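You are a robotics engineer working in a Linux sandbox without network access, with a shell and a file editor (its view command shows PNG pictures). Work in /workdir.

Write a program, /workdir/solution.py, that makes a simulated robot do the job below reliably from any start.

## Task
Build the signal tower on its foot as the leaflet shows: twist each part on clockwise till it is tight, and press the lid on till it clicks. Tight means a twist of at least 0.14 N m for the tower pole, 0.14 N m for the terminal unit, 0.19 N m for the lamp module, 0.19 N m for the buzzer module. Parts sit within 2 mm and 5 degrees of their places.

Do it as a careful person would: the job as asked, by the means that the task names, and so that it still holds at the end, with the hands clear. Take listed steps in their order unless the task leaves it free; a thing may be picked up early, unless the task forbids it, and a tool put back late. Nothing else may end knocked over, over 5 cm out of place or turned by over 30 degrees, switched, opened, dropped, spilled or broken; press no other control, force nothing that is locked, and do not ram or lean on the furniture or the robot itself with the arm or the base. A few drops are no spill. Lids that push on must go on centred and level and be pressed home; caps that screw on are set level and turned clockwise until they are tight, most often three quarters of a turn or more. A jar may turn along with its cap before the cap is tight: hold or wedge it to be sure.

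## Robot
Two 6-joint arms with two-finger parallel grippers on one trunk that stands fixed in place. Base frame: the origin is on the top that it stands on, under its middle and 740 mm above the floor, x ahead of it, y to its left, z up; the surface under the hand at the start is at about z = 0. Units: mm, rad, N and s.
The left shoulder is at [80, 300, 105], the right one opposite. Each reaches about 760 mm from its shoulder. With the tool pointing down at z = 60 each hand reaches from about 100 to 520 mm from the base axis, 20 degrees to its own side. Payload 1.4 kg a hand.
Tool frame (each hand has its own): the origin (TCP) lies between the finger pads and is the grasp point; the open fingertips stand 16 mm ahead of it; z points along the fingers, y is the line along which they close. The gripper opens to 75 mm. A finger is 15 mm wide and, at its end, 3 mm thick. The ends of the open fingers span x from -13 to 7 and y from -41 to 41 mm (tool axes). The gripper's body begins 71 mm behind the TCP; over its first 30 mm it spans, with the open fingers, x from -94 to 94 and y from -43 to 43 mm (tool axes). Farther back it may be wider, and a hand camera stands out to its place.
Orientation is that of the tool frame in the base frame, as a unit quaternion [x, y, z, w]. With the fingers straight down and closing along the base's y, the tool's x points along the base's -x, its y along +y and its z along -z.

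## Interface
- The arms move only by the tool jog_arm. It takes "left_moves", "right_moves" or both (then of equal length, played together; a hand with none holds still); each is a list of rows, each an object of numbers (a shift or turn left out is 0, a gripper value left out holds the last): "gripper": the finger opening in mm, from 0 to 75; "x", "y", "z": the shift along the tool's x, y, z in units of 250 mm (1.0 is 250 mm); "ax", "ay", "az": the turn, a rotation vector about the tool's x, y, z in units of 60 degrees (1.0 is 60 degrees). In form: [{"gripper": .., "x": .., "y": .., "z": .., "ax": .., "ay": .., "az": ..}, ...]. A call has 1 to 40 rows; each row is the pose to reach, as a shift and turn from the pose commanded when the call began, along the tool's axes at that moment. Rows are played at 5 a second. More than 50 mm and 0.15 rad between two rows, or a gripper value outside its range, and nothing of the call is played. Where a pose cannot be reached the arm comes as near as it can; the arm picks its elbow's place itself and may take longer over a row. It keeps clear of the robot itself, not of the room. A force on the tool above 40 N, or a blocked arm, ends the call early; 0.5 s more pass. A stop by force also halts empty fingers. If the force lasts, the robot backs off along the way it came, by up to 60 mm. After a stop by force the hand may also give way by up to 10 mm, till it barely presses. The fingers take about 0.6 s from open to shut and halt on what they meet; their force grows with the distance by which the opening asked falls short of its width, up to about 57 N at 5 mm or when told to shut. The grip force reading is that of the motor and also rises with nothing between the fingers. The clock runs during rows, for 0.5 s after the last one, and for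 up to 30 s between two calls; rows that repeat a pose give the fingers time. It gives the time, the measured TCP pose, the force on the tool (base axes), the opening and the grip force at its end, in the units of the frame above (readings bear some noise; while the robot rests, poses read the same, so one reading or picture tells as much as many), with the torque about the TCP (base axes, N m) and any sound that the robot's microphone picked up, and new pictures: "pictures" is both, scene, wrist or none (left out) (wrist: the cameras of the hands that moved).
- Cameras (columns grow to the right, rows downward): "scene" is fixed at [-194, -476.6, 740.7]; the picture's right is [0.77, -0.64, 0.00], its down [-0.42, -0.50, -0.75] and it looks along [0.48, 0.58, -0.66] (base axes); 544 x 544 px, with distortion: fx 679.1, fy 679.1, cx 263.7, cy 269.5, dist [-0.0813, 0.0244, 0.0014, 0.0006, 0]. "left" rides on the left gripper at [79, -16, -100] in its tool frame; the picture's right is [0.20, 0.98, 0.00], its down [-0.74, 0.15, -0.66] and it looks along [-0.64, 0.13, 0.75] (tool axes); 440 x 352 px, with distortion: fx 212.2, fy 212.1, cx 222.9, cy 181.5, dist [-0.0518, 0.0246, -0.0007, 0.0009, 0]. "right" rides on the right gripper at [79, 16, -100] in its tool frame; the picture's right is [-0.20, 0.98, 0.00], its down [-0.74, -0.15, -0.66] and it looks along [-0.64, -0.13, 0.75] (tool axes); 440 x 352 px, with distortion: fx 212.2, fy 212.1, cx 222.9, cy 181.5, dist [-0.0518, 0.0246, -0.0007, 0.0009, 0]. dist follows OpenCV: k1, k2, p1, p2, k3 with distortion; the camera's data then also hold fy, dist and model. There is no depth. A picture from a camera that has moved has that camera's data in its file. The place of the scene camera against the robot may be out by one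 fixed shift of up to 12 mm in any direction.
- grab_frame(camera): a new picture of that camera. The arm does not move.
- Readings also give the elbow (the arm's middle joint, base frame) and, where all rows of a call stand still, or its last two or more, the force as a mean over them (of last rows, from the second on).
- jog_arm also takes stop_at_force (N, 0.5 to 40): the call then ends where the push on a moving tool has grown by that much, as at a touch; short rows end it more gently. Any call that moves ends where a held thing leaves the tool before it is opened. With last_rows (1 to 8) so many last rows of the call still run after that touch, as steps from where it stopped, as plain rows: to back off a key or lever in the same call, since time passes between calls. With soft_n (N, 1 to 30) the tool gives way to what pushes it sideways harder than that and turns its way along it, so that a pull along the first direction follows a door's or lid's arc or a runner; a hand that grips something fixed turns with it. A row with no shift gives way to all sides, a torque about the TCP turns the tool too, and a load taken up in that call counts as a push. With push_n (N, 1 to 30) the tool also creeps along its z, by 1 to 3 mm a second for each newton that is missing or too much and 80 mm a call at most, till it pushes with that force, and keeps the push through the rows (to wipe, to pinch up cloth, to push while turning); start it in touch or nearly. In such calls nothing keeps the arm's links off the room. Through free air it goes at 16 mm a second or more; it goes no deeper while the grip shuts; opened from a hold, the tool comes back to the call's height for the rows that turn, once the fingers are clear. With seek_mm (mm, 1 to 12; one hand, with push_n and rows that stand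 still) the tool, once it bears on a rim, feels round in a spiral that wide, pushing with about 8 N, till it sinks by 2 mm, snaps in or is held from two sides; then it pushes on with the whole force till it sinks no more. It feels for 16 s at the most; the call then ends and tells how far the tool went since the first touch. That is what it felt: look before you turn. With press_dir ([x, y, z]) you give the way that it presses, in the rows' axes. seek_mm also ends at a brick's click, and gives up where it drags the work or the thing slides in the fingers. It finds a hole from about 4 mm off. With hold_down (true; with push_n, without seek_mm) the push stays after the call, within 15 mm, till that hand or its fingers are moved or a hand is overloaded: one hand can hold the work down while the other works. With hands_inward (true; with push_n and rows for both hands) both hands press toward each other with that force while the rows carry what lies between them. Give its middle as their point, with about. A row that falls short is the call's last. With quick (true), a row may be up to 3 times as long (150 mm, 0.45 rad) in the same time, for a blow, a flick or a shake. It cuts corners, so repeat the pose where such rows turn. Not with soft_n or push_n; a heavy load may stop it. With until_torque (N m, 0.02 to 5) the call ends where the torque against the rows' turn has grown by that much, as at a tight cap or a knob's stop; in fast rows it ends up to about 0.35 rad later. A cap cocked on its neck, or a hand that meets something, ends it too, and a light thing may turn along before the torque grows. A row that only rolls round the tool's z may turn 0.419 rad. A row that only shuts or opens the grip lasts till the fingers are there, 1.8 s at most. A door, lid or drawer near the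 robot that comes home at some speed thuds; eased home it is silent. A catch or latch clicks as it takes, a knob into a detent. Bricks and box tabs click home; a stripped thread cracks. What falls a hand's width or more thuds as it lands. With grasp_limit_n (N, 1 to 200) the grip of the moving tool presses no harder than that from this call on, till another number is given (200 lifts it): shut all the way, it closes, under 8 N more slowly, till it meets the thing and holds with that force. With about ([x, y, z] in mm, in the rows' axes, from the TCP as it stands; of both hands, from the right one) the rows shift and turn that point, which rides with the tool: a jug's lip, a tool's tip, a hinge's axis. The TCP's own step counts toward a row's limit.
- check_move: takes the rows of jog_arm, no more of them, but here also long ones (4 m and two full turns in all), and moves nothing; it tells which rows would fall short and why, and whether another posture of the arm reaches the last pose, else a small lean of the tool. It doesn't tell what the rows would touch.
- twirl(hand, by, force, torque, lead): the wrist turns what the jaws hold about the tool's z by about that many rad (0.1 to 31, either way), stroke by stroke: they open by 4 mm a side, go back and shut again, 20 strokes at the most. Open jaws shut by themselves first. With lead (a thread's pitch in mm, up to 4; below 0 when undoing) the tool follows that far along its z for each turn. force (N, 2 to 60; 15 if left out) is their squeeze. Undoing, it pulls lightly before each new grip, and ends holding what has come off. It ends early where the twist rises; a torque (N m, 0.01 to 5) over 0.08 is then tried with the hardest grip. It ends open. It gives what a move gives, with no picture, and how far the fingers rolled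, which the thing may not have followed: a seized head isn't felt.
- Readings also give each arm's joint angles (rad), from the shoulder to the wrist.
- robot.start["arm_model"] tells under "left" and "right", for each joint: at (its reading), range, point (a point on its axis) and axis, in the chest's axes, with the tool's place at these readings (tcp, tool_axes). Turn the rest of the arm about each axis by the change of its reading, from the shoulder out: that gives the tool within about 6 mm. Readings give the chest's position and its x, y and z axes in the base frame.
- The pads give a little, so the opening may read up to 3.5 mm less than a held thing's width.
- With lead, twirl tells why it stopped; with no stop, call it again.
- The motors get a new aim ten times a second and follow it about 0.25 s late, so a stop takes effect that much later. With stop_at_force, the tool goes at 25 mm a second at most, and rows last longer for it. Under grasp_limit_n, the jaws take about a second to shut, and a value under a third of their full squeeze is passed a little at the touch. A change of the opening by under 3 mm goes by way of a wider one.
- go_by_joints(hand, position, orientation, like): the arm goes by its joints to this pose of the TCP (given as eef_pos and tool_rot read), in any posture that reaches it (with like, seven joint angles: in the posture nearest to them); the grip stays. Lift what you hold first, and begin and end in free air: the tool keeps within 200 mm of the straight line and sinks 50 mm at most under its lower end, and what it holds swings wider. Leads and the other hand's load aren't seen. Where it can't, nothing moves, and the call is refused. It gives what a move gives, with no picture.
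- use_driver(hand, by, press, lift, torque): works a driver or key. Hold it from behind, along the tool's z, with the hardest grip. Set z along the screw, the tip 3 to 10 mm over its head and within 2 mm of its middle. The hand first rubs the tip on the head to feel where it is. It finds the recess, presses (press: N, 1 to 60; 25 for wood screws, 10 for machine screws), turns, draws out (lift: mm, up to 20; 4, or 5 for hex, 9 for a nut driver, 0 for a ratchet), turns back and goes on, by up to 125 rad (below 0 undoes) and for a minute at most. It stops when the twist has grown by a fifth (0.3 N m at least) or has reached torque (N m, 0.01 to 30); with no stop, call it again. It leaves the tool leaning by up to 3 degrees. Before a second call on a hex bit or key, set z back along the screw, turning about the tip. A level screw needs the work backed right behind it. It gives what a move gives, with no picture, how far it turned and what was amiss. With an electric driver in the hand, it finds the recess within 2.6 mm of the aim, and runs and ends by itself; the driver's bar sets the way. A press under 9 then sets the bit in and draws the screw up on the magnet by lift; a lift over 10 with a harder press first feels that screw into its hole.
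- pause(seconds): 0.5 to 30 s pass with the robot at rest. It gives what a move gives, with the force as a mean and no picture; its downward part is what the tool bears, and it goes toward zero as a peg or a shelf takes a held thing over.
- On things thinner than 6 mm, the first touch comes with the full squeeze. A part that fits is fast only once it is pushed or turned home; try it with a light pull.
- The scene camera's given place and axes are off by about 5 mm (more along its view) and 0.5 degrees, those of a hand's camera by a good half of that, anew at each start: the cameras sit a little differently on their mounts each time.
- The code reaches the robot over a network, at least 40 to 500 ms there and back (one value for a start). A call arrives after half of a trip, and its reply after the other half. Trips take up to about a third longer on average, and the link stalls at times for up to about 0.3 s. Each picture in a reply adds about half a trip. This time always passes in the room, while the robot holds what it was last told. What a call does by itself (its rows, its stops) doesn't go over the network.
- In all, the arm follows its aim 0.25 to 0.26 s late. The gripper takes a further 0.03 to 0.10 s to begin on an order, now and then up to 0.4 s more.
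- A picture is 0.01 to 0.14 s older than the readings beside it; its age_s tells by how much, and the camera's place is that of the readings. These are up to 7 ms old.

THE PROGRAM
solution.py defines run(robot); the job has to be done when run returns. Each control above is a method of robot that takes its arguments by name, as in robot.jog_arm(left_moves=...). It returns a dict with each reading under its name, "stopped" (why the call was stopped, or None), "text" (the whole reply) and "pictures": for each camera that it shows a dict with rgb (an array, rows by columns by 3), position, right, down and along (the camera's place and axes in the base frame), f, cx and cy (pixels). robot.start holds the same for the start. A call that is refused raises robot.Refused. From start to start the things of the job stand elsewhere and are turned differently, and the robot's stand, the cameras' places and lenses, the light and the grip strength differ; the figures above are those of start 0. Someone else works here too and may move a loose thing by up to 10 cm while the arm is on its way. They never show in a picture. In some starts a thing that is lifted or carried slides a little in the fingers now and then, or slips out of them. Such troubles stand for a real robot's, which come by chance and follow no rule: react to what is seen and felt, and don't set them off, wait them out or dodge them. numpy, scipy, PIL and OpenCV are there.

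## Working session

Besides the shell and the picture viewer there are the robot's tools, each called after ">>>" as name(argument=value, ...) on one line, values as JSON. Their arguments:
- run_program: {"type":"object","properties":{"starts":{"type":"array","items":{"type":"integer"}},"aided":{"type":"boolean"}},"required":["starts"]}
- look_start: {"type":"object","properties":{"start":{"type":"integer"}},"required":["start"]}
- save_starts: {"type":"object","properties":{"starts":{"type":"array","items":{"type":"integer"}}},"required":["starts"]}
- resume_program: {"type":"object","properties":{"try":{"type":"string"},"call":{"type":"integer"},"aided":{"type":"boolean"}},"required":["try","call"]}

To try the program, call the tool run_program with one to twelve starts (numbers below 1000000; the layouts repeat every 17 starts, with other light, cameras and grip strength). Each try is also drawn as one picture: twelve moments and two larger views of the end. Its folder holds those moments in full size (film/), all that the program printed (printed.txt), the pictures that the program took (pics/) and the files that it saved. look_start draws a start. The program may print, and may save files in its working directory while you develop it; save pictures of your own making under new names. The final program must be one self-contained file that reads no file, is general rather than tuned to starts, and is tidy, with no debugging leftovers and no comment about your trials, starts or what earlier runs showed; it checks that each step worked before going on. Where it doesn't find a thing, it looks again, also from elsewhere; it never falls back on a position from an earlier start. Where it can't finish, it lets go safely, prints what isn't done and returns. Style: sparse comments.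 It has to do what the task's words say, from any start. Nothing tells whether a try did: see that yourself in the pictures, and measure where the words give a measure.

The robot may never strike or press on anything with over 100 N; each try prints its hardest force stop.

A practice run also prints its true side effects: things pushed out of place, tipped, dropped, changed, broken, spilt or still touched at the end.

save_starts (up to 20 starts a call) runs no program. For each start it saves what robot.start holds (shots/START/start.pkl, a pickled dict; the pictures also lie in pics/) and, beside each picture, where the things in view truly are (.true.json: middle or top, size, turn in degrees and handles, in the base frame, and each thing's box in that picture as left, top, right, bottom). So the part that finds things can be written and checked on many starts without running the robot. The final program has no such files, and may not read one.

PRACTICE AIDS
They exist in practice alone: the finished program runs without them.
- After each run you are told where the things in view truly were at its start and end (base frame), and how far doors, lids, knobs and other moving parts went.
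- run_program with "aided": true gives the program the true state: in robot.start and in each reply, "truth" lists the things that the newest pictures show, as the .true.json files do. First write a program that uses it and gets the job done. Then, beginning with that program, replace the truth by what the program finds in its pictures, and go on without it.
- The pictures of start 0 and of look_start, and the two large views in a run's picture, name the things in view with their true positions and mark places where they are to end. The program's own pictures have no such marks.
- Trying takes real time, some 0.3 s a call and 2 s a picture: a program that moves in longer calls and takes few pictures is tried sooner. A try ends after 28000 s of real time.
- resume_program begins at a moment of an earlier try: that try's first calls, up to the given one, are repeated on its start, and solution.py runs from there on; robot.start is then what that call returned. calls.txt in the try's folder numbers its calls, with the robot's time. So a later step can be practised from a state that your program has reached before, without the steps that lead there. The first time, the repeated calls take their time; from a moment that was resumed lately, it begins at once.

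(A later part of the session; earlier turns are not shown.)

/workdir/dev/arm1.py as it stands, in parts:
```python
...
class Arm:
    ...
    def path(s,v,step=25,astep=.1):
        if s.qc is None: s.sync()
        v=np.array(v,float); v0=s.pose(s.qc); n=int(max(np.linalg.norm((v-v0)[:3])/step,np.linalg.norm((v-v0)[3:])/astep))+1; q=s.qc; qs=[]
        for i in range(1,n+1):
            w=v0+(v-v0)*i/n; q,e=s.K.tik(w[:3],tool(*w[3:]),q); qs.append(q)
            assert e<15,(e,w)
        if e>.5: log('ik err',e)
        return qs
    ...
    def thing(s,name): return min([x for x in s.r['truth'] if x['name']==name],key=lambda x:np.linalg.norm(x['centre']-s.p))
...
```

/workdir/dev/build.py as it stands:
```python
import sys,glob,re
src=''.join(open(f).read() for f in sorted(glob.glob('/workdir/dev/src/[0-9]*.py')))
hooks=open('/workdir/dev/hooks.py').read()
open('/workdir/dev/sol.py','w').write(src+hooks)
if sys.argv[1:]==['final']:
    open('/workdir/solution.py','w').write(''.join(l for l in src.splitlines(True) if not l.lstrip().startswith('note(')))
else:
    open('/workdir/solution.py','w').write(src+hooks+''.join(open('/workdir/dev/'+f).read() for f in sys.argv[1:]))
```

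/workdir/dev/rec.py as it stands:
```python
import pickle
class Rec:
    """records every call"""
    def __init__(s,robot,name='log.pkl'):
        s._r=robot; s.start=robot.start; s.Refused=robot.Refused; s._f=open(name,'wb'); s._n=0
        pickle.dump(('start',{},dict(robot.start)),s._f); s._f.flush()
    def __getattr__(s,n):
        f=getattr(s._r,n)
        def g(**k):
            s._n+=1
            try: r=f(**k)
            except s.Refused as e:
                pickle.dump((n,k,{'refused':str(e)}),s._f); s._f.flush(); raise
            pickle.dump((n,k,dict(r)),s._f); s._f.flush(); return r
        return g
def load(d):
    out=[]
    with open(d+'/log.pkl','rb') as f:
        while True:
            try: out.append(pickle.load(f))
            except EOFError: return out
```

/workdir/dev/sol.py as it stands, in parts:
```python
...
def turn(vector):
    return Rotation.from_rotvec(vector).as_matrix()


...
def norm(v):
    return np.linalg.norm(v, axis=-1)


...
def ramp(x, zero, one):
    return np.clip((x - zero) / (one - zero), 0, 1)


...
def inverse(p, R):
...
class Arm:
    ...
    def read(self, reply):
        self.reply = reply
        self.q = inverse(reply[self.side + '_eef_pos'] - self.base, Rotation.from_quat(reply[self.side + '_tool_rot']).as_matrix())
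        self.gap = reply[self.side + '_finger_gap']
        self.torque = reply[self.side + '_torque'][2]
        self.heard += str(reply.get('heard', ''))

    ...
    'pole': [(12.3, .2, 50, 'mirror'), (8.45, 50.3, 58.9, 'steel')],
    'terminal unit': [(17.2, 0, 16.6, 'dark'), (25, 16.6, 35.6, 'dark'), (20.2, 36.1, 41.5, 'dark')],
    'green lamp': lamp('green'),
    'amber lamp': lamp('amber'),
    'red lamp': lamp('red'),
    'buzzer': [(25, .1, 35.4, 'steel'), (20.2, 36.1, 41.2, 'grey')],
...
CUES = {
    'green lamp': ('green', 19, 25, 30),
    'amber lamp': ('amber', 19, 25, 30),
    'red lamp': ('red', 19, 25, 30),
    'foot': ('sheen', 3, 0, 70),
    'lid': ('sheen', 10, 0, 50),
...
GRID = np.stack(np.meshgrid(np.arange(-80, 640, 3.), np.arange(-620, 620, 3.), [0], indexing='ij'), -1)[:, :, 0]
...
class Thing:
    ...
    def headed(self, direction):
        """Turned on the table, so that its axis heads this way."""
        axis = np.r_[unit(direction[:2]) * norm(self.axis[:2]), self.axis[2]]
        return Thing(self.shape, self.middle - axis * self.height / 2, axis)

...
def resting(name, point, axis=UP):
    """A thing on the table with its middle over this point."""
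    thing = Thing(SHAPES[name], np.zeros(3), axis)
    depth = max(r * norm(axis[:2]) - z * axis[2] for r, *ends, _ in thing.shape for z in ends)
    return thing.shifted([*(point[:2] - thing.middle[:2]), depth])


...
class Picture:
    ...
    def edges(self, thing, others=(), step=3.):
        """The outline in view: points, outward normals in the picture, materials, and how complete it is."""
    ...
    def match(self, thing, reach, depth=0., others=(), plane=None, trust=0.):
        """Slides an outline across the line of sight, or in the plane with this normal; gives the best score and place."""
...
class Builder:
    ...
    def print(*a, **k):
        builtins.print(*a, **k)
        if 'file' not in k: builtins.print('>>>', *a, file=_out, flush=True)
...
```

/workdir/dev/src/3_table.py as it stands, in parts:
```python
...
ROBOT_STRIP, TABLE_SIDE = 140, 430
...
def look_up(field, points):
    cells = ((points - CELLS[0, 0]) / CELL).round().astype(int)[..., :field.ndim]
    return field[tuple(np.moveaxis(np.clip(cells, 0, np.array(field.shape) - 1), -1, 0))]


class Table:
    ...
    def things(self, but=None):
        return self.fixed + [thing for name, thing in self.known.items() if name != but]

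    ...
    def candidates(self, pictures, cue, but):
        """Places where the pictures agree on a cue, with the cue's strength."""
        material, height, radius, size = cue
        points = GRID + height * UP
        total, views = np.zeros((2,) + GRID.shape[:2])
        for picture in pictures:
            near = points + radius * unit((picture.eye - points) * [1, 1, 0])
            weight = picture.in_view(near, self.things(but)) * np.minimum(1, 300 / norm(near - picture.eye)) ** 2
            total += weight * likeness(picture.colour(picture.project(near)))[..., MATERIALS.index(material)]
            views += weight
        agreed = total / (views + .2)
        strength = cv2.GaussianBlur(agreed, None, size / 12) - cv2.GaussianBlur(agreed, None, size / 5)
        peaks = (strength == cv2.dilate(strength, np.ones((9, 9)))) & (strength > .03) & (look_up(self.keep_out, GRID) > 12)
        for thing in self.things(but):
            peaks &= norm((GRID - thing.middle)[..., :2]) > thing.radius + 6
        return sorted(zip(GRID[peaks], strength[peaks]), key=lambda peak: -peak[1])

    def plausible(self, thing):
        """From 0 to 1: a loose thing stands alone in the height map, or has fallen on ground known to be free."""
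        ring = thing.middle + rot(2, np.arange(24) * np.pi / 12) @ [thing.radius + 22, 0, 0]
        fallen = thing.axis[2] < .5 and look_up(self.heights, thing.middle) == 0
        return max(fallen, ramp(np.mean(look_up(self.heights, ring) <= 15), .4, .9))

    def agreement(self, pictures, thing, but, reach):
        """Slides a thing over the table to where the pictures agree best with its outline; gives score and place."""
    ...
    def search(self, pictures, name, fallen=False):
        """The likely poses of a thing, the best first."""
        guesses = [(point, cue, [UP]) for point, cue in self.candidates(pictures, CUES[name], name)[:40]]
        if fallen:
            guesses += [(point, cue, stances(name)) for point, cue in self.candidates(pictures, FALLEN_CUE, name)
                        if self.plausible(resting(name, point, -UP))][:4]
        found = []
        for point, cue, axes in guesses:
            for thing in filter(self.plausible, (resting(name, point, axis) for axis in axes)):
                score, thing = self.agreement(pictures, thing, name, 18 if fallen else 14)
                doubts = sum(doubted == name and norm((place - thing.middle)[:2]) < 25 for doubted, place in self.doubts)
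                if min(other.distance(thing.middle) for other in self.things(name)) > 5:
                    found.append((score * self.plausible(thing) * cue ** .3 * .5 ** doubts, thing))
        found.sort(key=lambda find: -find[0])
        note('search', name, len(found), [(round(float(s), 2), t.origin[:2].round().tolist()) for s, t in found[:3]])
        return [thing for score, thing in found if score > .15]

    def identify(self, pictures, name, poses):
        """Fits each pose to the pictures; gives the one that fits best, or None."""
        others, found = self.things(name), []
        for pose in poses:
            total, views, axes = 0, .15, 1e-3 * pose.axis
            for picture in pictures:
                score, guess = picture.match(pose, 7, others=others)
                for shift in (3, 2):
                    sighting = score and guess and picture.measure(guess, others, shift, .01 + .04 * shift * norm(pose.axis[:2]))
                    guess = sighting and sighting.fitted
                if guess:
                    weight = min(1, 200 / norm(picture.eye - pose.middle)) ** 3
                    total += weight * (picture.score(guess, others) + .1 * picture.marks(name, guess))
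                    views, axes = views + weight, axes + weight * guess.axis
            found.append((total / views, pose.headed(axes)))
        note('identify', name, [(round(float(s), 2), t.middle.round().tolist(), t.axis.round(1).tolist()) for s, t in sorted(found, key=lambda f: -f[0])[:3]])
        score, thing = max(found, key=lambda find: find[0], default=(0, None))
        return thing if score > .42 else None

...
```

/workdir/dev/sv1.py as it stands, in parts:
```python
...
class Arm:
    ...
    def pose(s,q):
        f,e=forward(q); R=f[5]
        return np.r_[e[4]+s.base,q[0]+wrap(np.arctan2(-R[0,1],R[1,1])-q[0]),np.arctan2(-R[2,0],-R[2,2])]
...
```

```bash
cd /workdir && python3 - <<'E'
p='dev/src/3_table.py'; s=open(p).read()
s=s.replace('''        return max(fallen, ramp(np.mean(look_up(self.heights, ring) <= 15), .4, .9))''','''        return max(fallen, ramp(np.mean((look_up(self.heights, ring) <= 15) | (ring[:, 0] < ROBOT_STRIP)), .4, .9))''')
s=s.replace("(strength > .03) & (look_up(self.keep_out, GRID) > 12)","(strength > .03)\n        peaks &= (look_up(self.keep_out, GRID) > 12) & (GRID[..., 0] > -10)")
s=s.replace("cue ** .3 * .5 ** doubts","cue ** .5 * .5 ** doubts").replace("if score > .15]","if score > .12]")
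s=s.replace("found.append((total / views, pose.headed(axes)))","found.append((total / views * self.plausible(pose) ** .5, pose.headed(axes)))")
s=s.replace('''        return thing if score > .42 else None''','''        # A pole that stands on the table mirrors it, so its edges are faint.
        return thing if score > .42 or score > .34 and name == 'pole' and thing.origin[2] < 1 else None''')
open(p,'w').write(s)
E
python3 dev/build.py; cd dev; export OMP_NUM_THREADS=1 OPENBLAS_NUM_THREADS=1; time python3 e1.py '022*' '039*' '036*' '021*2[138]' | sed 's/0\././g'
```

```text
022_start29 .44/.00 .38/.06 .35/.01 .53/.20 .60/.33 .29/.18 .44/.17 .33/.18
022_start30 .45/.00 .09/.05!999 .37/.02 .56/.24 .57/.31 .32/.21 .37/.21 .26/.17
022_start31 .39/.00 .18/.04 .34/.02 .54/.28 .59/.34 .23/.09 .38/.14 .29/.17
022_start32 .43/.00 .40/.05 .35/.02 .58/.27 .57/.40 .34/.12 .50/.18 .34/.16
022_start33 .41/.00 .36/.06 .36/.00!132 .57/.25 .57/.34 .35/.11 .39/.15 .29/.17
039_start30 .44/.00 .13/.05 .36/.02 .55/.24 .55/.31 .33/.09 .42/.14 .27/.14
039_start35 .44/.00 .37/.06 .33/.01 .51/.23 .54/.32 .30/.11 .34/.14 .27/.12
039_start36 .44/.00 .33/.05 .30/.01 .52/.25 .56/.36 .29/.08 .42/.16 .27/.17
039_start38 .39/.00 .29/.05 .34/.02 .49/.18 .55/.25 .28/.17 .35/.12 .21/.14
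039_start39 .43/.00 .28/.06 .39/.00 .54/.20 .57/.30 .32/.18 .44/.12 .36/.17
039_start40 .43/.00 .40/.07 .17/.02 .55/.19 .62/.30 .37/.19 .45/.12 .35/.16
039_start41 .40/.00 .34/.05 .30/.02 .44/.13 .48/.21 .30/.07 .20/.11 .30/.12
039_start42 .38/.00 .40/.06 .37/.01 .55/.26 .56/.37 .31/.10 .44/.09 .37/.16
036_start10 .38/.00 .38/.06 .31/.01 .53/.17 .54/.30 .35/.23 .34/.14 .19/.11
036_start16 .41/.00 .35/.04 .34/.00 .54/.23 .56/.32 .33/.09 .36/.16 .28/.14
036_start2 .42/.00 .31/.06 .31/.00 .53/.23 .52/.35 .28/.08 .42/.16 .25/.16
036_start6 .39/.00 .38/.05 .17/.00 .52/.18 .59/.29 .34/.17 .42/.11 .32/.13
036_start8 .38/.00 .37/.05 .34/.01 .53/.22 .54/.32 .28/.11 .41/.08 .31/.13
036_start9 .44/.00 .36/.05 .35/.01 .55/.27 .52/.35 .31/.09 .42/.12 .35/.19
021_start21 .29/.00 .33/.05 .33/.02 .49/.17 .54/.27 .26/.19 .35/.13 .21/.12
021_start23 .36/.00 .35/.06 .15/.00 .49/.15 .54/.22 .31/.13 .35/.09 .30/.10
021_start28 .44/.00 .31/.05 .36/.02 .52/.18 .58/.24 .33/.20 .22/.11 .24/.13
real	3m54.138s
user	7m26.138s
sys	0m11.435s
```

```bash
cd /workdir/dev; cat > e4.py <<'E'
from o1 import *
for f,name,pos in (('039_start30','amber lamp',(111,172)),('039_start40','red lamp',(126,-184)),('022_start31','amber lamp',None),('021_start28','terminal unit',None)):
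    b,pics=pickle.load(open('/tmp/sv_%s.pkl'%f,'rb')); T=b.table
    pos=T.known[name].origin[:2] if pos is None else np.array(pos)
    for p,c in T.candidates(pics,CUES[name],name):
        if norm(p[:2]-pos)<30:
            s,t=T.agreement(pics,resting(name,p),name,14); print(f,name,p,'cue',c,'agree',s,t.origin,'plaus',T.plausible(t),[round(x.edges(t,T.things(name),5.)[3],1) for x in pics])
E
python3 e4.py
```

```text
039_start30 amber lamp [115. 166.   0.] cue 0.12273223853822846 agree 0.3790725391438447 [111.  172.   -0.3] plaus 1.0 [np.float64(0.0), 1, 1, np.float64(0.6), np.float64(0.0), np.float64(0.2), np.float64(0.0), 1, np.float64(0.0), np.float64(0.0), np.float64(0.3), np.float64(0.3), np.float64(0.0), np.float64(0.0), np.float64(0.0), np.float64(0.0)]
039_start40 red lamp [ 136. -188.    0.] cue 0.17567071356470004 agree 0.4353868403082055 [ 126.  -184.    -0.3] plaus 1.0 [np.float64(0.0), np.float64(0.0), np.float64(0.2), np.float64(0.5), np.float64(0.0), np.float64(0.0), np.float64(0.0), np.float64(0.0), np.float64(0.1), 1, 1, np.float64(0.2), np.float64(0.0), np.float64(0.6), np.float64(0.0), np.float64(0.6)]
022_start31 amber lamp [148. 205.   0.] cue 0.16887136167830977 agree 0.43184929737213207 [154.  205.   -0.3] plaus 1.0 [np.float64(0.4), 1, 1, np.float64(0.0), np.float64(0.0), 1, np.float64(0.0), np.float64(0.0), np.float64(0.0), np.float64(0.0), np.float64(0.8), np.float64(0.0), np.float64(0.0), np.float64(0.0)]
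021_start28 terminal unit [109.  25.   0.] cue 0.32575606773215315 agree 0.38635666881529007 [105.  11.   0.] plaus 1.0 [np.float64(0.0), np.float64(0.0), np.float64(0.2), np.float64(0.7), np.float64(0.0), np.float64(0.0), np.float64(0.0), np.float64(0.0), np.float64(0.0), np.float64(0.2), np.float64(0.5), np.float64(0.0), np.float64(0.0), np.float64(0.0)]
021_start28 terminal unit [106. -20.   0.] cue 0.2802817925491155 agree 0.33610550842018166 [102.  -6.   0.] plaus 1.0 [np.float64(0.0), np.float64(0.0), np.float64(0.1), np.float64(0.6), np.float64(0.0), np.float64(0.0), np.float64(0.0), np.float64(0.0), np.float64(0.0), np.float64(0.1), np.float64(0.6), np.float64(0.0), np.float64(0.0), np.float64(0.0)]
```

```bash
cd /workdir && sed -i 's/if score > .12\]/if score > .08]/' dev/src/3_table.py && python3 dev/build.py && cat > dev/sum.py <<'E'
import sys,glob,re; sys.path.insert(0,'/workdir/dev')
from rec import load
import numpy as np
for d in sorted(sum([glob.glob('/workdir/runs/'+p) for p in sys.argv[1:]],[])):
    txt=open(d+'/notes.txt',errors='ignore').read(); out=[]
    for m in re.finditer(r'\[(\d+)\] follow (.*?) \[(.*?)\] \[(.*?)\] (?:\[(.*?)\]|False)',txt):
        v=np.array(m[5].split(),float) if m[5] else None
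        if v is None or np.linalg.norm(v)>3.5: out.append(f"{m[1]}:{m[2][:5]}:{'lost' if v is None else v.round().astype(int).tolist()}")
    on=[float(x) for x in re.findall(r'on tower .*? ([\d.]+) \[',txt)]
    loc=[float(x) for x in re.findall(r'locate .*? ([\d.]+) \[',txt)]
    print(d[14:],'loc %.2f on %.2f'%(min(loc or [0]),min(on or [0])),' '.join(out),'|',[l[4:60] for l in txt.splitlines() if l.startswith('>>>') and 'built' not in l])
E
python3 dev/sum.py '036_*'
```

```text
036_start10 loc 0.25 on 0.62  | ['pole: no hand can take it to the tower', 'pole: no hand can take it to the tower', 'pole: it has been moved', 'pole: it has been moved', 'pole: no hand can take it to the tower']
036_start16 loc 0.36 on 0.66  | []
036_start2 loc 0.27 on 0.62 588:termi:[6, 7, -17] | ['terminal unit: stopped in row 2 (left hand): the held th', 'terminal unit: no hand can take it to the tower', 'terminal unit: it is not where it was', 'terminal unit: it is nowhere to be seen', 'terminal unit: the tower is not to be seen', 'terminal unit: it does not go on', 'terminal unit: it does not go on', 'terminal unit: it does not get tight', 'terminal unit: no hand can take it to the tower', 'terminal unit: the fingers missed it', 'Not done: terminal unit, green lamp, amber lamp, red lam']
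036_start6 loc 0.34 on 0.57  | ['red lamp: the arm fell short', 'red lamp: the arm fell short', 'red lamp: the arm fell short']
036_start8 loc 0.49 on 0.64 109:termi:[0, 0, -18] 271:amber:[0, -1, -7] | ['terminal unit: the tower is not to be seen', 'amber lamp: it is not where it was']
036_start9 loc 0.44 on 0.47  | ['terminal unit: stopped in row 6 (left hand): the held th']
```

>>> run_program(starts=[2,4,40,43,44,46,47,48,49,50], aided=true)

```text
start 2: the program ran to its end; ended at 1220 s after 753 calls; force stops 0; side effects: none; picture: runs/040_start2/film.png
truly, at the start (base frame, mm): tower pole middle [363.0, -34.0, 30.0], turned 38.0 degrees; terminal unit middle [386.0, 69.0, 21.0], turned -154.0 degrees; lamp module middle [386.0, -150.0, 21.0], turned 62.0 degrees; lamp module middle [399.0, 399.0, 21.0], turned 96.0 degrees; lamp module middle [197.0, 101.0, 21.0], turned 58.0 degrees; buzzer module middle [322.0, 296.0, 21.0], turned -48.0 degrees; tower lid middle [245.0, 14.0, 8.0], turned -13.0 degrees; small maze ring middle [456.0, -311.0, 9.0], turned -30.0 degrees; leaflet middle [573.0, 220.0, 133.0], turned -89.0 degrees; brass nut middle [445.0, -450.0, 8.0], turned -90.0 degrees; clear cover middle [295.0, -430.0, 22.0], turned -70.0 degrees; cover rest middle [295.0, -430.0, 6.0], turned -90.0 degrees; ring binder middle [530.0, 620.0, 159.0], turned -90.0 degrees; leaflet middle [591.0, -680.0, 133.0], turned -90.0 degrees
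truly, at the end (base frame, mm): tower pole middle [300.0, 120.0, 44.0], turned 152.0 degrees; terminal unit middle [300.0, 120.0, 85.0], turned -1.0 degrees; lamp module middle [300.0, 120.0, 122.0], turned 70.0 degrees; lamp module middle [300.0, 120.0, 158.0], turned 10.0 degrees; lamp module middle [300.0, 120.0, 194.0], turned 7.0 degrees; buzzer module middle [300.0, 120.0, 230.0], turned -140.0 degrees; tower lid middle [300.0, 120.0, 254.0], turned -31.0 degrees; clear cover middle [295.0, -430.0, 22.0], turned -70.0 degrees; cover rest middle [295.0, -430.0, 6.0], turned -90.0 degrees; small maze ring middle [456.0, -311.0, 9.0], turned -30.0 degrees; brass nut middle [445.0, -450.0, 8.0], turned -90.0 degrees; leaflet middle [573.0, 220.0, 133.0], turned -89.0 degrees; ring binder middle [530.0, 620.0, 159.0], turned -90.0 degrees
lid: it does not go on
The tower is built.

start 4: the program ran to its end; ended at 977 s after 442 calls; force stops 0; side effects: none; picture: runs/040_start4/film.png
truly, at the start (base frame, mm): tower pole middle [364.0, 139.0, 30.0], turned 175.0 degrees; terminal unit middle [191.0, 201.0, 21.0], turned -37.0 degrees; lamp module middle [254.0, -162.0, 21.0], turned 96.0 degrees; lamp module middle [402.0, 421.0, 21.0], turned -147.0 degrees; lamp module middle [152.0, 42.0, 21.0], turned 82.0 degrees; buzzer module middle [313.0, 279.0, 21.0], turned -17.0 degrees; tower lid middle [319.0, -10.0, 8.0], turned 120.0 degrees; small maze ring middle [456.0, -311.0, 9.0], turned -30.0 degrees; brass nut middle [445.0, -450.0, 8.0], turned -90.0 degrees; clear cover middle [295.0, -430.0, 22.0], turned -70.0 degrees; cover rest middle [295.0, -430.0, 6.0], turned -90.0 degrees; leaflet middle [516.0, 113.0, 133.0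], turned -87.0 degrees; ring binder middle [530.0, 620.0, 159.0], turned -90.0 degrees; leaflet middle [591.0, -680.0, 133.0], turned -90.0 degrees
truly, at the end (base frame, mm): tower pole middle [300.0, 120.0, 44.0], turned -135.0 degrees; terminal unit middle [300.0, 120.0, 85.0], turned 23.0 degrees; lamp module middle [300.0, 120.0, 122.0], turned 106.0 degrees; lamp module middle [300.0, 120.0, 158.0], turned -152.0 degrees; lamp module middle [300.0, 120.0, 194.0], turned 31.0 degrees; buzzer module middle [300.0, 120.0, 230.0], turned -112.0 degrees; tower lid middle [300.0, 120.0, 254.0], turned 130.0 degrees; clear cover middle [295.0, -430.0, 22.0], turned -70.0 degrees; cover rest middle [295.0, -430.0, 6.0], turned -90.0 degrees; brass nut middle [445.0, -450.0, 8.0], turned -90.0 degrees; small maze ring middle [456.0, -311.0, 9.0], turned -30.0 degrees; leaflet middle [516.0, 113.0, 133.0], turned -87.0 degrees; ring binder middle [530.0, 620.0, 159.0], turned -90.0 degrees
amber lamp: stopped in row 12 (left hand): the held thing left the tool; the commanded pose is now the measured one
The tower is built.

start 40: the program ran to its end; ended at 716 s after 368 calls; force stops 0; side effects: none; picture: runs/040_start40/film.png
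truly, at the start (base frame, mm): tower pole middle [210.0, 176.0, 30.0], turned 45.0 degrees; terminal unit middle [187.0, -38.0, 21.0], turned -28.0 degrees; lamp module middle [289.0, -190.0, 21.0], turned -85.0 degrees; lamp module middle [355.0, 76.0, 21.0], turned -76.0 degrees; lamp module middle [138.0, -184.0, 21.0], turned 28.0 degrees; buzzer module middle [201.0, 85.0, 21.0], turned 19.0 degrees; tower lid middle [370.0, -215.0, 8.0], turned -98.0 degrees; small maze ring middle [456.0, -411.0, 9.0], turned -30.0 degrees; ring binder middle [530.0, 520.0, 159.0], turned -90.0 degrees; clear cover middle [295.0, -530.0, 22.0], turned -70.0 degrees; cover rest middle [295.0, -530.0, 6.0], turned -90.0 degrees; brass nut middle [445.0, -550.0, 8.0], turned -90.0 degrees; leaflet middle [539.0, -9.0, 133.0], turned -89.0 degrees
truly, at the end (base frame, mm): tower pole middle [300.0, 20.0, 44.0], turned 121.0 degrees; terminal unit middle [300.0, 20.0, 85.0], turned 101.0 degrees; lamp module middle [300.0, 20.0, 122.0], turned -90.0 degrees; lamp module middle [300.0, 20.0, 158.0], turned 105.0 degrees; lamp module middle [300.0, 20.0, 194.0], turned 84.0 degrees; buzzer module middle [300.0, 20.0, 230.0], turned -37.0 degrees; tower lid middle [300.0, 20.0, 254.0], turned -60.0 degrees; clear cover middle [295.0, -530.0, 22.0], turned -70.0 degrees; cover rest middle [295.0, -530.0, 6.0], turned -90.0 degrees; small maze ring middle [456.0, -411.0, 9.0], turned -30.0 degrees; brass nut middle [445.0, -550.0, 8.0], turned -90.0 degrees
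The tower is built.

start 43: the program ran to its end; ended at 1436 s after 810 calls; force stops 0; side effects: none; picture: runs/040_start43/film.png
truly, at the start (base frame, mm): tower pole middle [194.0, 66.0, 30.0], turned 78.0 degrees; terminal unit middle [332.0, 281.0, 21.0], turned 12.0 degrees; lamp module middle [361.0, 134.0, 21.0], turned 136.0 degrees; lamp module middle [292.0, 39.0, 21.0], turned -173.0 degrees; buzzer module middle [216.0, 319.0, 21.0], turned -18.0 degrees; tower lid middle [412.0, -106.0, 8.0], turned 68.0 degrees; small maze ring middle [456.0, -311.0, 9.0], turned -30.0 degrees; brass nut middle [445.0, -450.0, 8.0], turned -90.0 degrees; clear cover middle [295.0, -430.0, 22.0], turned -70.0 degrees; cover rest middle [295.0, -430.0, 6.0], turned -90.0 degrees; leaflet middle [575.0, 70.0, 133.0], turned -88.0 degrees; ring binder middle [530.0, 620.0, 159.0], turned -90.0 degrees; leaflet middle [591.0, -680.0, 133.0], turned -90.0 degrees
truly, at the end (base frame, mm): tower pole middle [300.0, 120.0, 44.0], turned -138.0 degrees; terminal unit middle [300.0, 120.0, 85.0], turned 46.0 degrees; lamp module middle [300.0, 120.0, 122.0], turned -7.0 degrees; lamp module middle [300.0, 120.0, 158.0], turned 158.0 degrees; lamp module middle [300.0, 120.0, 194.0], turned 37.0 degrees; buzzer module middle [300.0, 120.0, 230.0], turned -166.0 degrees; tower lid middle [300.0, 120.0, 254.0], turned 85.0 degrees; clear cover middle [295.0, -430.0, 22.0], turned -70.0 degrees; cover rest middle [295.0, -430.0, 6.0], turned -90.0 degrees; brass nut middle [445.0, -450.0, 8.0], turned -90.0 degrees; small maze ring middle [456.0, -311.0, 9.0], turned -30.0 degrees; ring binder middle [530.0, 620.0, 159.0], turned -90.0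 degrees
lid: it is not where it was
lid: it does not go on
lid: it does not go on
The tower is built.

start 44: the program ran to its end; ended at 890 s after 367 calls; force stops 0; side effects: none; picture: runs/040_start44/film.png
truly, at the start (base frame, mm): tower pole middle [394.0, 7.0, 30.0], turned 96.0 degrees; terminal unit middle [50.0, 99.0, 21.0], turned 82.0 degrees; lamp module middle [249.0, -44.0, 21.0], turned 174.0 degrees; lamp module middle [166.0, -3.0, 21.0], turned 13.0 degrees; lamp module middle [220.0, -145.0, 21.0], turned 150.0 degrees; buzzer module middle [270.0, 153.0, 21.0], turned 157.0 degrees; tower lid middle [255.0, -282.0, 8.0], turned -173.0 degrees; small maze ring middle [406.0, -361.0, 9.0], turned -30.0 degrees; brass nut middle [395.0, -500.0, 8.0], turned -90.0 degrees; clear cover middle [245.0, -480.0, 22.0], turned -70.0 degrees; cover rest middle [245.0, -480.0, 6.0], turned -90.0 degrees; ring binder middle [480.0, 570.0, 159.0], turned -90.0 degrees; leaflet middle [525.0, 19.0, 133.0], turned -91.0 degrees
truly, at the end (base frame, mm): tower pole middle [250.0, 70.0, 44.0], turned 127.0 degrees; terminal unit middle [250.0, 70.0, 85.0], turned -158.0 degrees; lamp module middle [250.0, 70.0, 122.0], turned 144.0 degrees; lamp module middle [250.0, 70.0, 158.0], turned -30.0 degrees; lamp module middle [250.0, 70.0, 194.0], turned 142.0 degrees; buzzer module middle [250.0, 70.0, 230.0], turned 138.0 degrees; tower lid middle [250.0, 70.0, 254.0], turned -81.0 degrees; clear cover middle [245.0, -480.0, 22.0], turned -70.0 degrees; cover rest middle [245.0, -480.0, 6.0], turned -90.0 degrees; small maze ring middle [406.0, -361.0, 9.0], turned -30.0 degrees; brass nut middle [395.0, -500.0, 8.0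], turned -90.0 degrees
terminal unit: it is not where it was
lid: stopped in row 1 (right hand): the held thing left the tool; the commanded pose is now the measured one
The tower is built.

start 46: the program ran to its end; ended at 692 s after 353 calls; force stops 0; side effects: none; picture: runs/040_start46/film.png
truly, at the start (base frame, mm): tower pole middle [326.0, 55.0, 30.0], turned 169.0 degrees; terminal unit middle [269.0, 1.0, 21.0], turned -92.0 degrees; lamp module middle [422.0, -160.0, 21.0], turned -55.0 degrees; lamp module middle [314.0, 345.0, 21.0], turned -124.0 degrees; lamp module middle [281.0, -108.0, 21.0], turned -172.0 degrees; buzzer module middle [397.0, 126.0, 21.0], turned 138.0 degrees; tower lid middle [368.0, -19.0, 8.0], turned -24.0 degrees; small maze ring middle [456.0, -311.0, 9.0], turned -30.0 degrees; brass nut middle [445.0, -450.0, 8.0], turned -90.0 degrees; clear cover middle [295.0, -430.0, 22.0], turned -70.0 degrees; cover rest middle [295.0, -430.0, 6.0], turned -90.0 degrees; leaflet middle [569.0, 120.0, 133.0], turned -90.0 degrees; ring binder middle [530.0, 620.0, 159.0], turned -90.0 degrees; leaflet middle [591.0, -680.0, 133.0], turned -90.0 degrees
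truly, at the end (base frame, mm): tower pole middle [300.0, 120.0, 44.0], turned -85.0 degrees; terminal unit middle [300.0, 120.0, 85.0], turned 38.0 degrees; lamp module middle [300.0, 120.0, 122.0], turned -50.0 degrees; lamp module middle [300.0, 120.0, 158.0], turned 155.0 degrees; lamp module middle [300.0, 120.0, 194.0], turned 177.0 degrees; buzzer module middle [300.0, 120.0, 230.0], turned 124.0 degrees; tower lid middle [300.0, 120.0, 254.0], turned -9.0 degrees; clear cover middle [295.0, -430.0, 22.0], turned -70.0 degrees; cover rest middle [295.0, -430.0, 6.0], turned -90.0 degrees; small maze ring middle [456.0, -311.0, 9.0], turned -30.0 degrees; brass nut middle [445.0, -450.0, 8.0], turned -90.0 degrees; ring binder middle [530.0, 620.0, 159.0], turned -90.0 degrees; leaflet middle [569.0, 120.0, 133.0], turned -90.0 degrees
The tower is built.

start 47: the program ran to its end; ended at 782 s after 423 calls; force stops 0; side effects: none; picture: runs/040_start47/film.png
truly, at the start (base frame, mm): tower pole middle [256.0, -258.0, 30.0], turned 128.0 degrees; terminal unit middle [393.0, 217.0, 21.0], turned 178.0 degrees; lamp module middle [381.0, 127.0, 21.0], turned 115.0 degrees; lamp module middle [127.0, 171.0, 21.0], turned 93.0 degrees; lamp module middle [278.0, -73.0, 21.0], turned 179.0 degrees; buzzer module middle [276.0, 176.0, 21.0], turned -126.0 degrees; tower lid middle [405.0, -157.0, 8.0], turned 73.0 degrees; small maze ring middle [456.0, -411.0, 9.0], turned -30.0 degrees; ring binder middle [530.0, 520.0, 159.0], turned -90.0 degrees; clear cover middle [295.0, -530.0, 22.0], turned -70.0 degrees; cover rest middle [295.0, -530.0, 6.0], turned -90.0 degrees; brass nut middle [445.0, -550.0, 8.0], turned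 -90.0 degrees; leaflet middle [564.0, 7.0, 133.0], turned -88.0 degrees
truly, at the end (base frame, mm): tower pole middle [300.0, 20.0, 44.0], turned -52.0 degrees; terminal unit middle [300.0, 20.0, 85.0], turned -113.0 degrees; lamp module middle [300.0, 20.0, 122.0], turned 104.0 degrees; lamp module middle [300.0, 20.0, 158.0], turned -11.0 degrees; lamp module middle [300.0, 20.0, 194.0], turned 153.0 degrees; buzzer module middle [300.0, 20.0, 230.0], turned -172.0 degrees; tower lid middle [300.0, 20.0, 254.0], turned 106.0 degrees; clear cover middle [295.0, -530.0, 22.0], turned -70.0 degrees; cover rest middle [295.0, -530.0, 6.0], turned -90.0 degrees; small maze ring middle [456.0, -411.0, 9.0], turned -30.0 degrees; brass nut middle [445.0, -550.0, 8.0], turned -90.0 degrees; ring binder middle [530.0, 520.0, 159.0], turned -90.0 degrees
The tower is built.

start 48: the program ran to its end; ended at 753 s after 385 calls; force stops 0; side effects: none; picture: runs/040_start48/film.png
truly, at the start (base frame, mm): tower pole middle [363.0, -127.0, 30.0], turned -150.0 degrees; terminal unit middle [390.0, 366.0, 21.0], turned -40.0 degrees; lamp module middle [228.0, -30.0, 21.0], turned 115.0 degrees; lamp module middle [154.0, 209.0, 21.0], turned -171.0 degrees; lamp module middle [287.0, -205.0, 21.0], turned -155.0 degrees; buzzer module middle [366.0, 186.0, 21.0], turned 161.0 degrees; tower lid middle [370.0, -10.0, 8.0], turned 137.0 degrees; small maze ring middle [456.0, -361.0, 9.0], turned -30.0 degrees; clear cover middle [295.0, -480.0, 22.0], turned -70.0 degrees; brass nut middle [445.0, -500.0, 8.0], turned -90.0 degrees; cover rest middle [295.0, -480.0, 6.0], turned -90.0 degrees; leaflet middle [581.0, 68.0, 133.0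], turned -91.0 degrees; ring binder middle [530.0, 570.0, 159.0], turned -90.0 degrees
truly, at the end (base frame, mm): tower pole middle [300.0, 70.0, 44.0], turned -37.0 degrees; terminal unit middle [300.0, 70.0, 85.0], turned -17.0 degrees; lamp module middle [300.0, 70.0, 122.0], turned 85.0 degrees; lamp module middle [300.0, 70.0, 158.0], turned 70.0 degrees; lamp module middle [300.0, 70.0, 194.0], turned -164.0 degrees; buzzer module middle [300.0, 70.0, 230.0], turned 97.0 degrees; tower lid middle [300.0, 70.0, 254.0], turned 154.0 degrees; clear cover middle [295.0, -480.0, 22.0], turned -70.0 degrees; cover rest middle [295.0, -480.0, 6.0], turned -90.0 degrees; small maze ring middle [456.0, -361.0, 9.0], turned -30.0 degrees; brass nut middle [445.0, -500.0, 8.0], turned -90.0 degrees; ring binder middle [530.0, 570.0, 159.0], turned -90.0 degrees
The tower is built.

start 49: the program ran to its end; ended at 827 s after 451 calls; force stops 0; side effects: none; picture: runs/040_start49/film.png
truly, at the start (base frame, mm): tower pole middle [225.0, -207.0, 30.0], turned 63.0 degrees; terminal unit middle [391.0, -9.0, 21.0], turned -109.0 degrees; lamp module middle [288.0, -70.0, 21.0], turned -156.0 degrees; lamp module middle [335.0, 154.0, 21.0], turned 4.0 degrees; lamp module middle [145.0, 91.0, 21.0], turned 12.0 degrees; buzzer module middle [156.0, -10.0, 21.0], turned -73.0 degrees; tower lid middle [338.0, 231.0, 8.0], turned -1.0 degrees; small maze ring middle [456.0, -411.0, 9.0], turned -30.0 degrees; ring binder middle [530.0, 520.0, 159.0], turned -90.0 degrees; clear cover middle [295.0, -530.0, 22.0], turned -70.0 degrees; cover rest middle [295.0, -530.0, 6.0], turned -90.0 degrees; brass nut middle [445.0, -550.0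, 8.0], turned -90.0 degrees; leaflet middle [576.0, 35.0, 133.0], turned -92.0 degrees
truly, at the end (base frame, mm): tower pole middle [300.0, 20.0, 44.0], turned -138.0 degrees; terminal unit middle [300.0, 20.0, 85.0], turned -34.0 degrees; lamp module middle [300.0, 20.0, 122.0], turned -178.0 degrees; lamp module middle [300.0, 20.0, 158.0], turned -33.0 degrees; lamp module middle [300.0, 20.0, 194.0], turned -44.0 degrees; buzzer module middle [300.0, 20.0, 230.0], turned -88.0 degrees; tower lid middle [300.0, 20.0, 254.0], turned -37.0 degrees; clear cover middle [295.0, -530.0, 22.0], turned -70.0 degrees; cover rest middle [295.0, -530.0, 6.0], turned -90.0 degrees; small maze ring middle [456.0, -411.0, 9.0], turned -30.0 degrees; brass nut middle [445.0, -550.0, 8.0], turned -90.0 degrees; ring binder middle [530.0, 520.0, 159.0], turned -90.0 degrees
The tower is built.

start 50: the program ran to its end; ended at 949 s after 546 calls; force stops 0; side effects: none; picture: runs/040_start50/film.png
truly, at the start (base frame, mm): tower pole middle [309.0, 271.0, 30.0], turned -173.0 degrees; terminal unit middle [404.0, 271.0, 21.0], turned 64.0 degrees; lamp module middle [208.0, -62.0, 21.0], turned 54.0 degrees; lamp module middle [169.0, 83.0, 21.0], turned -54.0 degrees; lamp module middle [265.0, -182.0, 21.0], turned -160.0 degrees; buzzer module middle [382.0, 13.0, 21.0], turned -17.0 degrees; tower lid middle [306.0, -26.0, 8.0], turned -171.0 degrees; small maze ring middle [456.0, -311.0, 9.0], turned -30.0 degrees; leaflet middle [578.0, 209.0, 133.0], turned -91.0 degrees; brass nut middle [445.0, -450.0, 8.0], turned -90.0 degrees; clear cover middle [295.0, -430.0, 22.0], turned -70.0 degrees; cover rest middle [295.0,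 -430.0, 6.0], turned -90.0 degrees; ring binder middle [530.0, 620.0, 159.0], turned -90.0 degrees; leaflet middle [591.0, -680.0, 133.0], turned -90.0 degrees
truly, at the end (base frame, mm): tower pole middle [300.0, 120.0, 44.0], turned -90.0 degrees; terminal unit middle [300.0, 120.0, 85.0], turned 113.0 degrees; lamp module middle [300.0, 120.0, 122.0], turned 27.0 degrees; lamp module middle [300.0, 120.0, 158.0], turned -99.0 degrees; lamp module middle [300.0, 120.0, 194.0], turned -164.0 degrees; buzzer module middle [300.0, 120.0, 230.0], turned -100.0 degrees; tower lid middle [300.0, 120.0, 254.0], turned -159.0 degrees; clear cover middle [295.0, -430.0, 22.0], turned -70.0 degrees; cover rest middle [295.0, -430.0, 6.0], turned -90.0 degrees; brass nut middle [445.0, -450.0, 8.0], turned -90.0 degrees; small maze ring middle [456.0, -311.0, 9.0], turned -30.0 degrees; leaflet middle [578.0, 209.0, 133.0], turned -91.0 degrees; ring binder middle [530.0, 620.0, 159.0], turned -90.0 degrees
The tower is built.
```

```bash
cd /workdir && python3 dev/sum.py '040_*' | cut -c1-330; python3 - <<'E'
import re,glob
for d in sorted(glob.glob('/workdir/runs/040_*')):
    txt=open(d+'/notes.txt').read(); cur=None; cnt={}
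    for l in txt.splitlines():
        m=re.match(r'\[\d+\] plan (\w+)',l)
        if m: cur=m[1]
        if '] offset' in l: cnt[cur]=cnt.get(cur,0)+1
    print(d[14:],cnt)
E
```

```text
040_start2 loc 0.39 on 0.55  | ['lid: it does not go on']
040_start4 loc 0.44 on 0.64 49:pole:[0, 1, -12] | ['amber lamp: stopped in row 12 (left hand): the held thin']
040_start40 loc 0.45 on 0.64 228:amber:[0, 0, -15] | []
040_start43 loc 0.42 on 0.62  | ['lid: it is not where it was', 'lid: it does not go on', 'lid: it does not go on']
040_start44 loc 0.42 on 0.64  | ['terminal unit: it is not where it was', 'lid: stopped in row 1 (right hand): the held thing left ']
040_start46 loc 0.31 on 0.62  | []
040_start47 loc 0.25 on 0.50  | []
040_start48 loc 0.39 on 0.57  | []
040_start49 loc 0.34 on 0.63  | []
040_start50 loc 0.36 on 0.61  | []
040_start2 {'pole': 4, 'terminal': 4, 'green': 4, 'amber': 5, 'red': 4, 'buzzer': 14, 'lid': 47}
040_start4 {'pole': 6, 'terminal': 4, 'green': 4, 'amber': 4, 'red': 4, 'buzzer': 4, 'lid': 4}
040_start40 {'pole': 7, 'terminal': 6, 'green': 4, 'amber': 5, 'red': 4, 'buzzer': 4, 'lid': 4}
040_start43 {'pole': 4, 'terminal': 4, 'green': 4, 'amber': 4, 'red': 6, 'buzzer': 4, 'lid': 78}
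040_start44 {'pole': 4, 'terminal': 4, 'green': 4, 'amber': 4, 'red': 4, 'buzzer': 4, 'lid': 5}
040_start46 {'pole': 4, 'terminal': 4, 'green': 4, 'amber': 5, 'red': 4, 'buzzer': 4, 'lid': 4}
040_start47 {'pole': 5, 'terminal': 5, 'green': 5, 'amber': 5, 'red': 4, 'buzzer': 4, 'lid': 4}
040_start48 {'pole': 4, 'terminal': 4, 'green': 6, 'amber': 4, 'red': 4, 'buzzer': 4, 'lid': 5}
040_start49 {'pole': 5, 'terminal': 4, 'green': 4, 'amber': 5, 'red': 4, 'buzzer': 11, 'lid': 6}
040_start50 {'pole': 4, 'terminal': 13, 'green': 4, 'amber': 6, 'red': 4, 'buzzer': 4, 'lid': 24}
```

```bash
cd /workdir && awk '/plan lid/{f=1} f' runs/040_start2/notes.txt | grep -aE "plan|offset|>>>|locate|press" | cut -c1-150 | awk 'NR<26 || NR>40' | head -60
```

```text
[414] plan lid 1.0 left [ 0.84  0.69 -0.98] [ 0.31 -0.65 -0.65] None
[416] locate lid 0.76 [-1.2 -1.7  0.4] [-0.01  0.01 -0.  ] -0.0 | true [245.0, 14.0, 8.0] yaw -13.0 tilt 0
[418] locate lid 0.64 [ 0.1 -0.1 -0.2] [-0.  0. -0.] -0.0 | true [245.0, 14.0, 8.0] yaw -13.0 tilt 0
[431] offset [-2.9 -3.3 44.3] [-1.1  1.3] | true [298.0, 117.0, 297.0] yaw 5.0 tilt 1
[439] offset [-2.9  0.5 23.6] [-0.5  0.4] | true [299.0, 120.0, 276.0] yaw 6.0 tilt 0
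[447] offset [-2.5 -0.2 13. ] [-0.9  0.3] | true [298.0, 119.0, 266.0] yaw 5.0 tilt 0
[455] offset [-1.9 -1.  15.1] [-0.5  0.5] | true [299.0, 119.0, 268.0] yaw 6.0 tilt 0
[463] offset [-2.7  0.4 17.1] [-0.9  0.6] | true [298.0, 120.0, 270.0] yaw 6.0 tilt 0
[465] offset [-1.5 -0.8  5.4] [-1.8  0.9] | true [299.0, 118.0, 258.0] yaw 6.0 tilt 1
[473] offset [-3.  -3.1 12. ] [-0.4 -0.2] | true [298.0, 117.0, 265.0] yaw 5.0 tilt 1
[481] offset [-1.2 -1.7 12.4] [-0.2  0.1] | true [300.0, 118.0, 265.0] yaw 6.0 tilt 1
[489] offset [-1.3 -1.5 12.9] [-0.4  0.2] | true [300.0, 118.0, 265.0] yaw 6.0 tilt 1
[491] offset [-1.8 -0.5  5.4] [-1.6  1.1] | true [299.0, 119.0, 258.0] yaw 6.0 tilt 1
[499] offset [-1.1 -1.5 11.3] [-0.2  0. ] | true [300.0, 118.0, 264.0] yaw 6.0 tilt 1
[507] offset [ 1.1 -3.5 13. ] [0.  0.1] | true [302.0, 116.0, 266.0] yaw 6.0 tilt 1
[515] offset [ 1.1 -3.3 13.1] [-0.1  0.1] | true [303.0, 116.0, 266.0] yaw 6.0 tilt 1
[517] offset [-0.5 -2.3  6.8] [-2.2  1. ] | true [301.0, 117.0, 260.0] yaw 5.0 tilt 1
[525] offset [-1.5 -1.7 15. ] [-0.4  0.3] | true [300.0, 118.0, 268.0] yaw 6.0 tilt 1
[533] offset [-5.6  1.9 14.9] [-0.8  0.3] | true [296.0, 121.0, 268.0] yaw 6.0 tilt 0
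[541] offset [-4.2  0.2  7.2] [ 0.4 -0.3] | true [297.0, 120.0, 260.0] yaw 6.0 tilt 2
[543] offset [-4.2  0.2  6.2] [-2.1  1.4] | true [297.0, 119.0, 259.0] yaw 6.0 tilt 1
[551] offset [ 3.  -4.6  8.4] [ 0.3 -0.6] | true [304.0, 115.0, 261.0] yaw 6.0 tilt 2
[559] offset [-0.3 -2.9 18.2] [-1.3  0.2] | true [301.0, 117.0, 271.0] yaw 6.0 tilt 0
[567] offset [ 4.5 -3.3 13.6] [-0.3  0.2] | true [305.0, 116.0, 266.0] yaw 6.0 tilt 1
[569] offset [ 2.4 -5.1  7.1] [-2.1  1.6] | true [303.0, 114.0, 260.0] yaw 6.0 tilt 1
[673] offset [ 4.5 -5.5  7.3] [-2.4  1.2] | true [306.0, 114.0, 260.0] yaw 6.0 tilt 1
[681] offset [-6.7  1.4 11. ] [ 0.2 -0.1] | true [294.0, 121.0, 264.0] yaw 6.0 tilt 2
[689] offset [-9.   3.7 15.3] [-0.6  0.6] | true [292.0, 123.0, 268.0] yaw 6.0 tilt 0
[697] offset [-7.1  3.4 12.5] [-0.4 -0.2] | true [294.0, 123.0, 265.0] yaw 6.0 tilt 1
[699] offset [-7.6  2.3  6.2] [-2.4  1.2] | true [293.0, 122.0, 259.0] yaw 6.0 tilt 1
>>> lid: it does not go on
[714] plan lid 1.5 right [0.84 1.23 1.18] [0.31 1.09 1.09] None
[717] locate lid 0.67 [-1.4 -5.4  0.2] [-0.01 -0.01 -0.  ] -0.0 | true [180.0, 3.0, 8.0] yaw -25.0 tilt 0
[719] locate lid 0.64 [1.5 0.4 0.3] [-0.   -0.01 -0.  ] -0.0 | true [180.0, 3.0, 8.0] yaw -25.0 tilt 0
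[726] offset [ 0.9 -1.2 44.4] [-0.6 -1. ] | true [300.0, 118.0, 297.0] yaw -31.0 tilt 0
[731] offset [-0.2 -0.6 20.6] [ 0.3 -0.3] | true [299.0, 119.0, 274.0] yaw -31.0 tilt 1
[739] offset [ 0.  -1.6 10.4] [0.  0.4] | true [300.0, 118.0, 264.0] yaw -31.0 tilt 2
[743] offset [-0.1  1.  12.3] [ 0.1 -0.1] | true [300.0, 120.0, 265.0] yaw -31.0 tilt 1
[745] offset [1.  2.5 1.1] [ 0.3 -0.5] | true [300.0, 121.0, 255.0] yaw -31.0 tilt 1
[746] press 6  [3.1, 4.9, 6.7] | true [301.0, 121.0, 255.0] yaw -31.0 tilt 0
[747] press 11  [2.1, 3.5, 5.9] | true [301.0, 121.0, 254.0] yaw -31.0 tilt 1
[748] press 16 snap [1.3, 2.9, 8.4] | true [300.0, 120.0, 254.0] yaw -31.0 tilt 1
>>> The tower is built.
```

```bash
cd /workdir/dev && cat > jq.py <<'E'
import sys,glob; sys.path.insert(0,'/workdir/dev')
from sol import *; from rec import load
np.set_printoptions(suppress=True,precision=0,linewidth=200)
L=load(glob.glob('/workdir/runs/'+sys.argv[1])[0]); a,b=int(sys.argv[2]),int(sys.argv[3])
class F: start=L[0][2]
arms={s:Arm(F,s) for s in ('left','right')}; cmd={}; q0=None
for i in range(1,b+1):
    n,k,r=L[i]
    if 'refused' in r: continue
    s='left' if 'left_moves' in k or k.get('hand')=='left' else 'right'; A=arms[s]
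    if n.startswith('go'): cmd[s]=(np.array(k['position']),Rotation.from_quat(k['orientation']).as_matrix())
    else:
        row=k[s+'_moves'][-1]; p,R=cmd[s]; cmd[s]=(p+R@[row[c]*250 for c in 'xyz'],R@turn(np.radians(60)*np.array([row[c] for c in ('ax','ay','az')])))
    A.read(r)
    if i>=a:
        aim=inverse(cmd[s][0]-A.base,cmd[s][1])
        if q0 is None: q0=A.q; print(s,np.array2string(q0,precision=2))
        print(i,len(k.get(s+'_moves',[])),'aim',(aim-q0)*1e3,'q',(A.q-q0)*1e3,'lag',(aim-A.q)*1e3,np.array2string(np.array(r[s+'_eef_pos']),precision=1))
E
python3 jq.py 040_start2 439 465
```

```text
left [-0.63 -0.35  1.62  1.03  0.04  0.04]
439 1 aim [ 17.  29. -33.  28. -12. -20.] q [0. 0. 0. 0. 0. 0.] lag [ 17.  29. -33.  28. -12. -20.] [296.4 123.  288. ]
440 2 aim [ 10. -16.  56. -44.  12.   7.] q [ -7. -22.  57. -36.   1.   4.] lag [17.  6. -1. -9. 12.  3.] [294.5 121.8 278.4]
441 2 aim [ 19.   0.  30. -22.  12.  -8.] q [  0. -23.  58. -41.   6.   6.] lag [ 19.  23. -28.  19.   7. -14.] [295.8 122.6 279.1]
442 2 aim [ 19.  17.  20. -15.  -9. -12.] q [ -1. -17.  59. -42.   1.   4.] lag [ 19.  34. -39.  27. -10. -16.] [297.1 122.2 277.3]
443 2 aim [ 19.  26.  10.  -7.  -9. -14.] q [ -3.  -7.  50. -41.   1.   4.] lag [ 21.  32. -39.  34. -10. -18.] [298.6 120.4 277.7]
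444 2 aim [ 19.  26.  10.  -5.  -9. -17.] q [ -7.  -0.  41. -33.  -6.  -2.] lag [ 25.  26. -31.  29.  -2. -14.] [298.6 120.1 278. ]
445 2 aim [ 19. -14.  54.  -5.  11.   9.] q [ -4. -22.  56. -29.  -2.   1.] lag [23.  8. -1. 25. 13.  8.] [294.3 123.6 277.9]
446 2 aim [ 19.   2.  30. -43.  14.   9.] q [ -1. -20.  58. -37.   8.   7.] lag [ 20.  22. -27.  -6.   6.   2.] [295.4 122.2 277.8]
447 1 aim [ 19.   2.  30. -43.  14.   9.] q [ -0. -21.  59. -42.  10.  10.] lag [ 19.  23. -29.  -1.   4.  -0.] [295.9 121.7 278.2]
448 2 aim [ 10.  10.  25. -18.  -7. -12.] q [ -3. -18.  58. -43.   8.   8.] lag [ 13.  28. -33.  25. -16. -20.] [296.  120.8 277.8]
449 2 aim [ 15.  23.  13.  -7. -11. -20.] q [ -4.  -3.  43. -35.  -3.  -1.] lag [ 20.  26. -30.  28.  -8. -19.] [298.6 120.4 278.4]
450 2 aim [ 18.  25.  13.  -2.  13. -21.] q [ -0.  -5.  44. -36.   4.   1.] lag [ 18.  29. -32.  34.  10. -22.] [298.6 120.7 278.4]
451 2 aim [ 18.  26.  11.  -2.  13. -23.] q [ -2.  -0.  39. -28.   3.  -4.] lag [ 20.  26. -28.  26.  10. -19.] [297.8 120.5 277.7]
452 2 aim [ 18. -14.  51. -40.  13.   6.] q [ -1. -20.  47. -35.   5.   3.] lag [19.  6.  4. -5.  8.  4.] [295.9 122.1 281.6]
453 2 aim [ 18.   1.  27. -19.  -6. -11.] q [ -0. -19.  47. -35.   2.  -0.] lag [ 19.  20. -20.  16.  -8. -11.] [296.3 122.5 281.4]
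454 2 aim [ 18.  16.  24. -15.  13. -13.] q [  2. -13.  47. -35.  13.   3.] lag [ 17.  29. -23.  21.  -0. -16.] [296.5 121.  279.7]
455 1 aim [ 18.  16.  24. -15.  13. -13.] q [ -1. -12.  45. -34.   9.   0.] lag [ 19.  28. -21.  19.   5. -13.] [296.4 120.9 279.8]
456 2 aim [  8.   9.  43. -19.  -9. -13.] q [ -5. -13.  47. -35.   3.   1.] lag [ 13.  22.  -4.  16. -12. -14.] [296.3 120.8 279.7]
457 2 aim [ 14.  17.  42. -16.  -9. -16.] q [ -5. -11.  45. -33.   1.   2.] lag [ 18.  28.  -4.  17. -11. -17.] [296.5 121.  279.3]
458 2 aim [ 17.  24.  42. -14.  -9. -19.] q [ -3.  -6.  47. -34.  -1.  -3.] lag [ 19.  31.  -5.  21.  -9. -16.] [297.8 121.  277.7]
459 2 aim [ 17.  25.  40. -11.  12. -19.] q [ -3.  -2.  46. -33.   3.  -3.] lag [ 19.  27.  -6.  22.   8. -16.] [297.8 120.2 276.4]
460 2 aim [ 17.  25.  40.  -9.  -8. -19.] q [ -2.  -1.  47. -34.   2.  -2.] lag [ 19.  26.  -7.  25. -10. -17.] [298.3 120.3 275.9]
461 2 aim [ 17. -15.  39.  -6.  -8. -19.] q [ -0. -23.  47. -34.   3.  -2.] lag [ 17.   9.  -9.  28. -10. -17.] [295.4 122.9 282.2]
462 2 aim [ 17.   2.  37.  -3.  -8. -19.] q [ -4. -22.  46. -33.  -1.  -4.] lag [ 21.  24.  -9.  29.  -7. -15.] [295.2 122.5 281.9]
463 1 aim [ 17.   2.  37.  -3.  -8. -19.] q [ -4. -22.  46. -33.  -1.  -4.] lag [ 21.  24. -10.  30.  -7. -15.] [295.2 122.5 281.8]
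464 7 aim [  0. -42. 131. -95.   0.  -4.] q [-13. -50. 124. -98.  -3.   1.] lag [14.  8.  7.  4.  4. -5.] [295.5 119.5 270.4]
465 1 aim [  0. -42. 131. -95.   0.  -4.] q [ -14.  -51.  126. -101.   -4.    1.] lag [14. 10.  4.  6.  5. -5.] [295.5 119.5 270.3]
```

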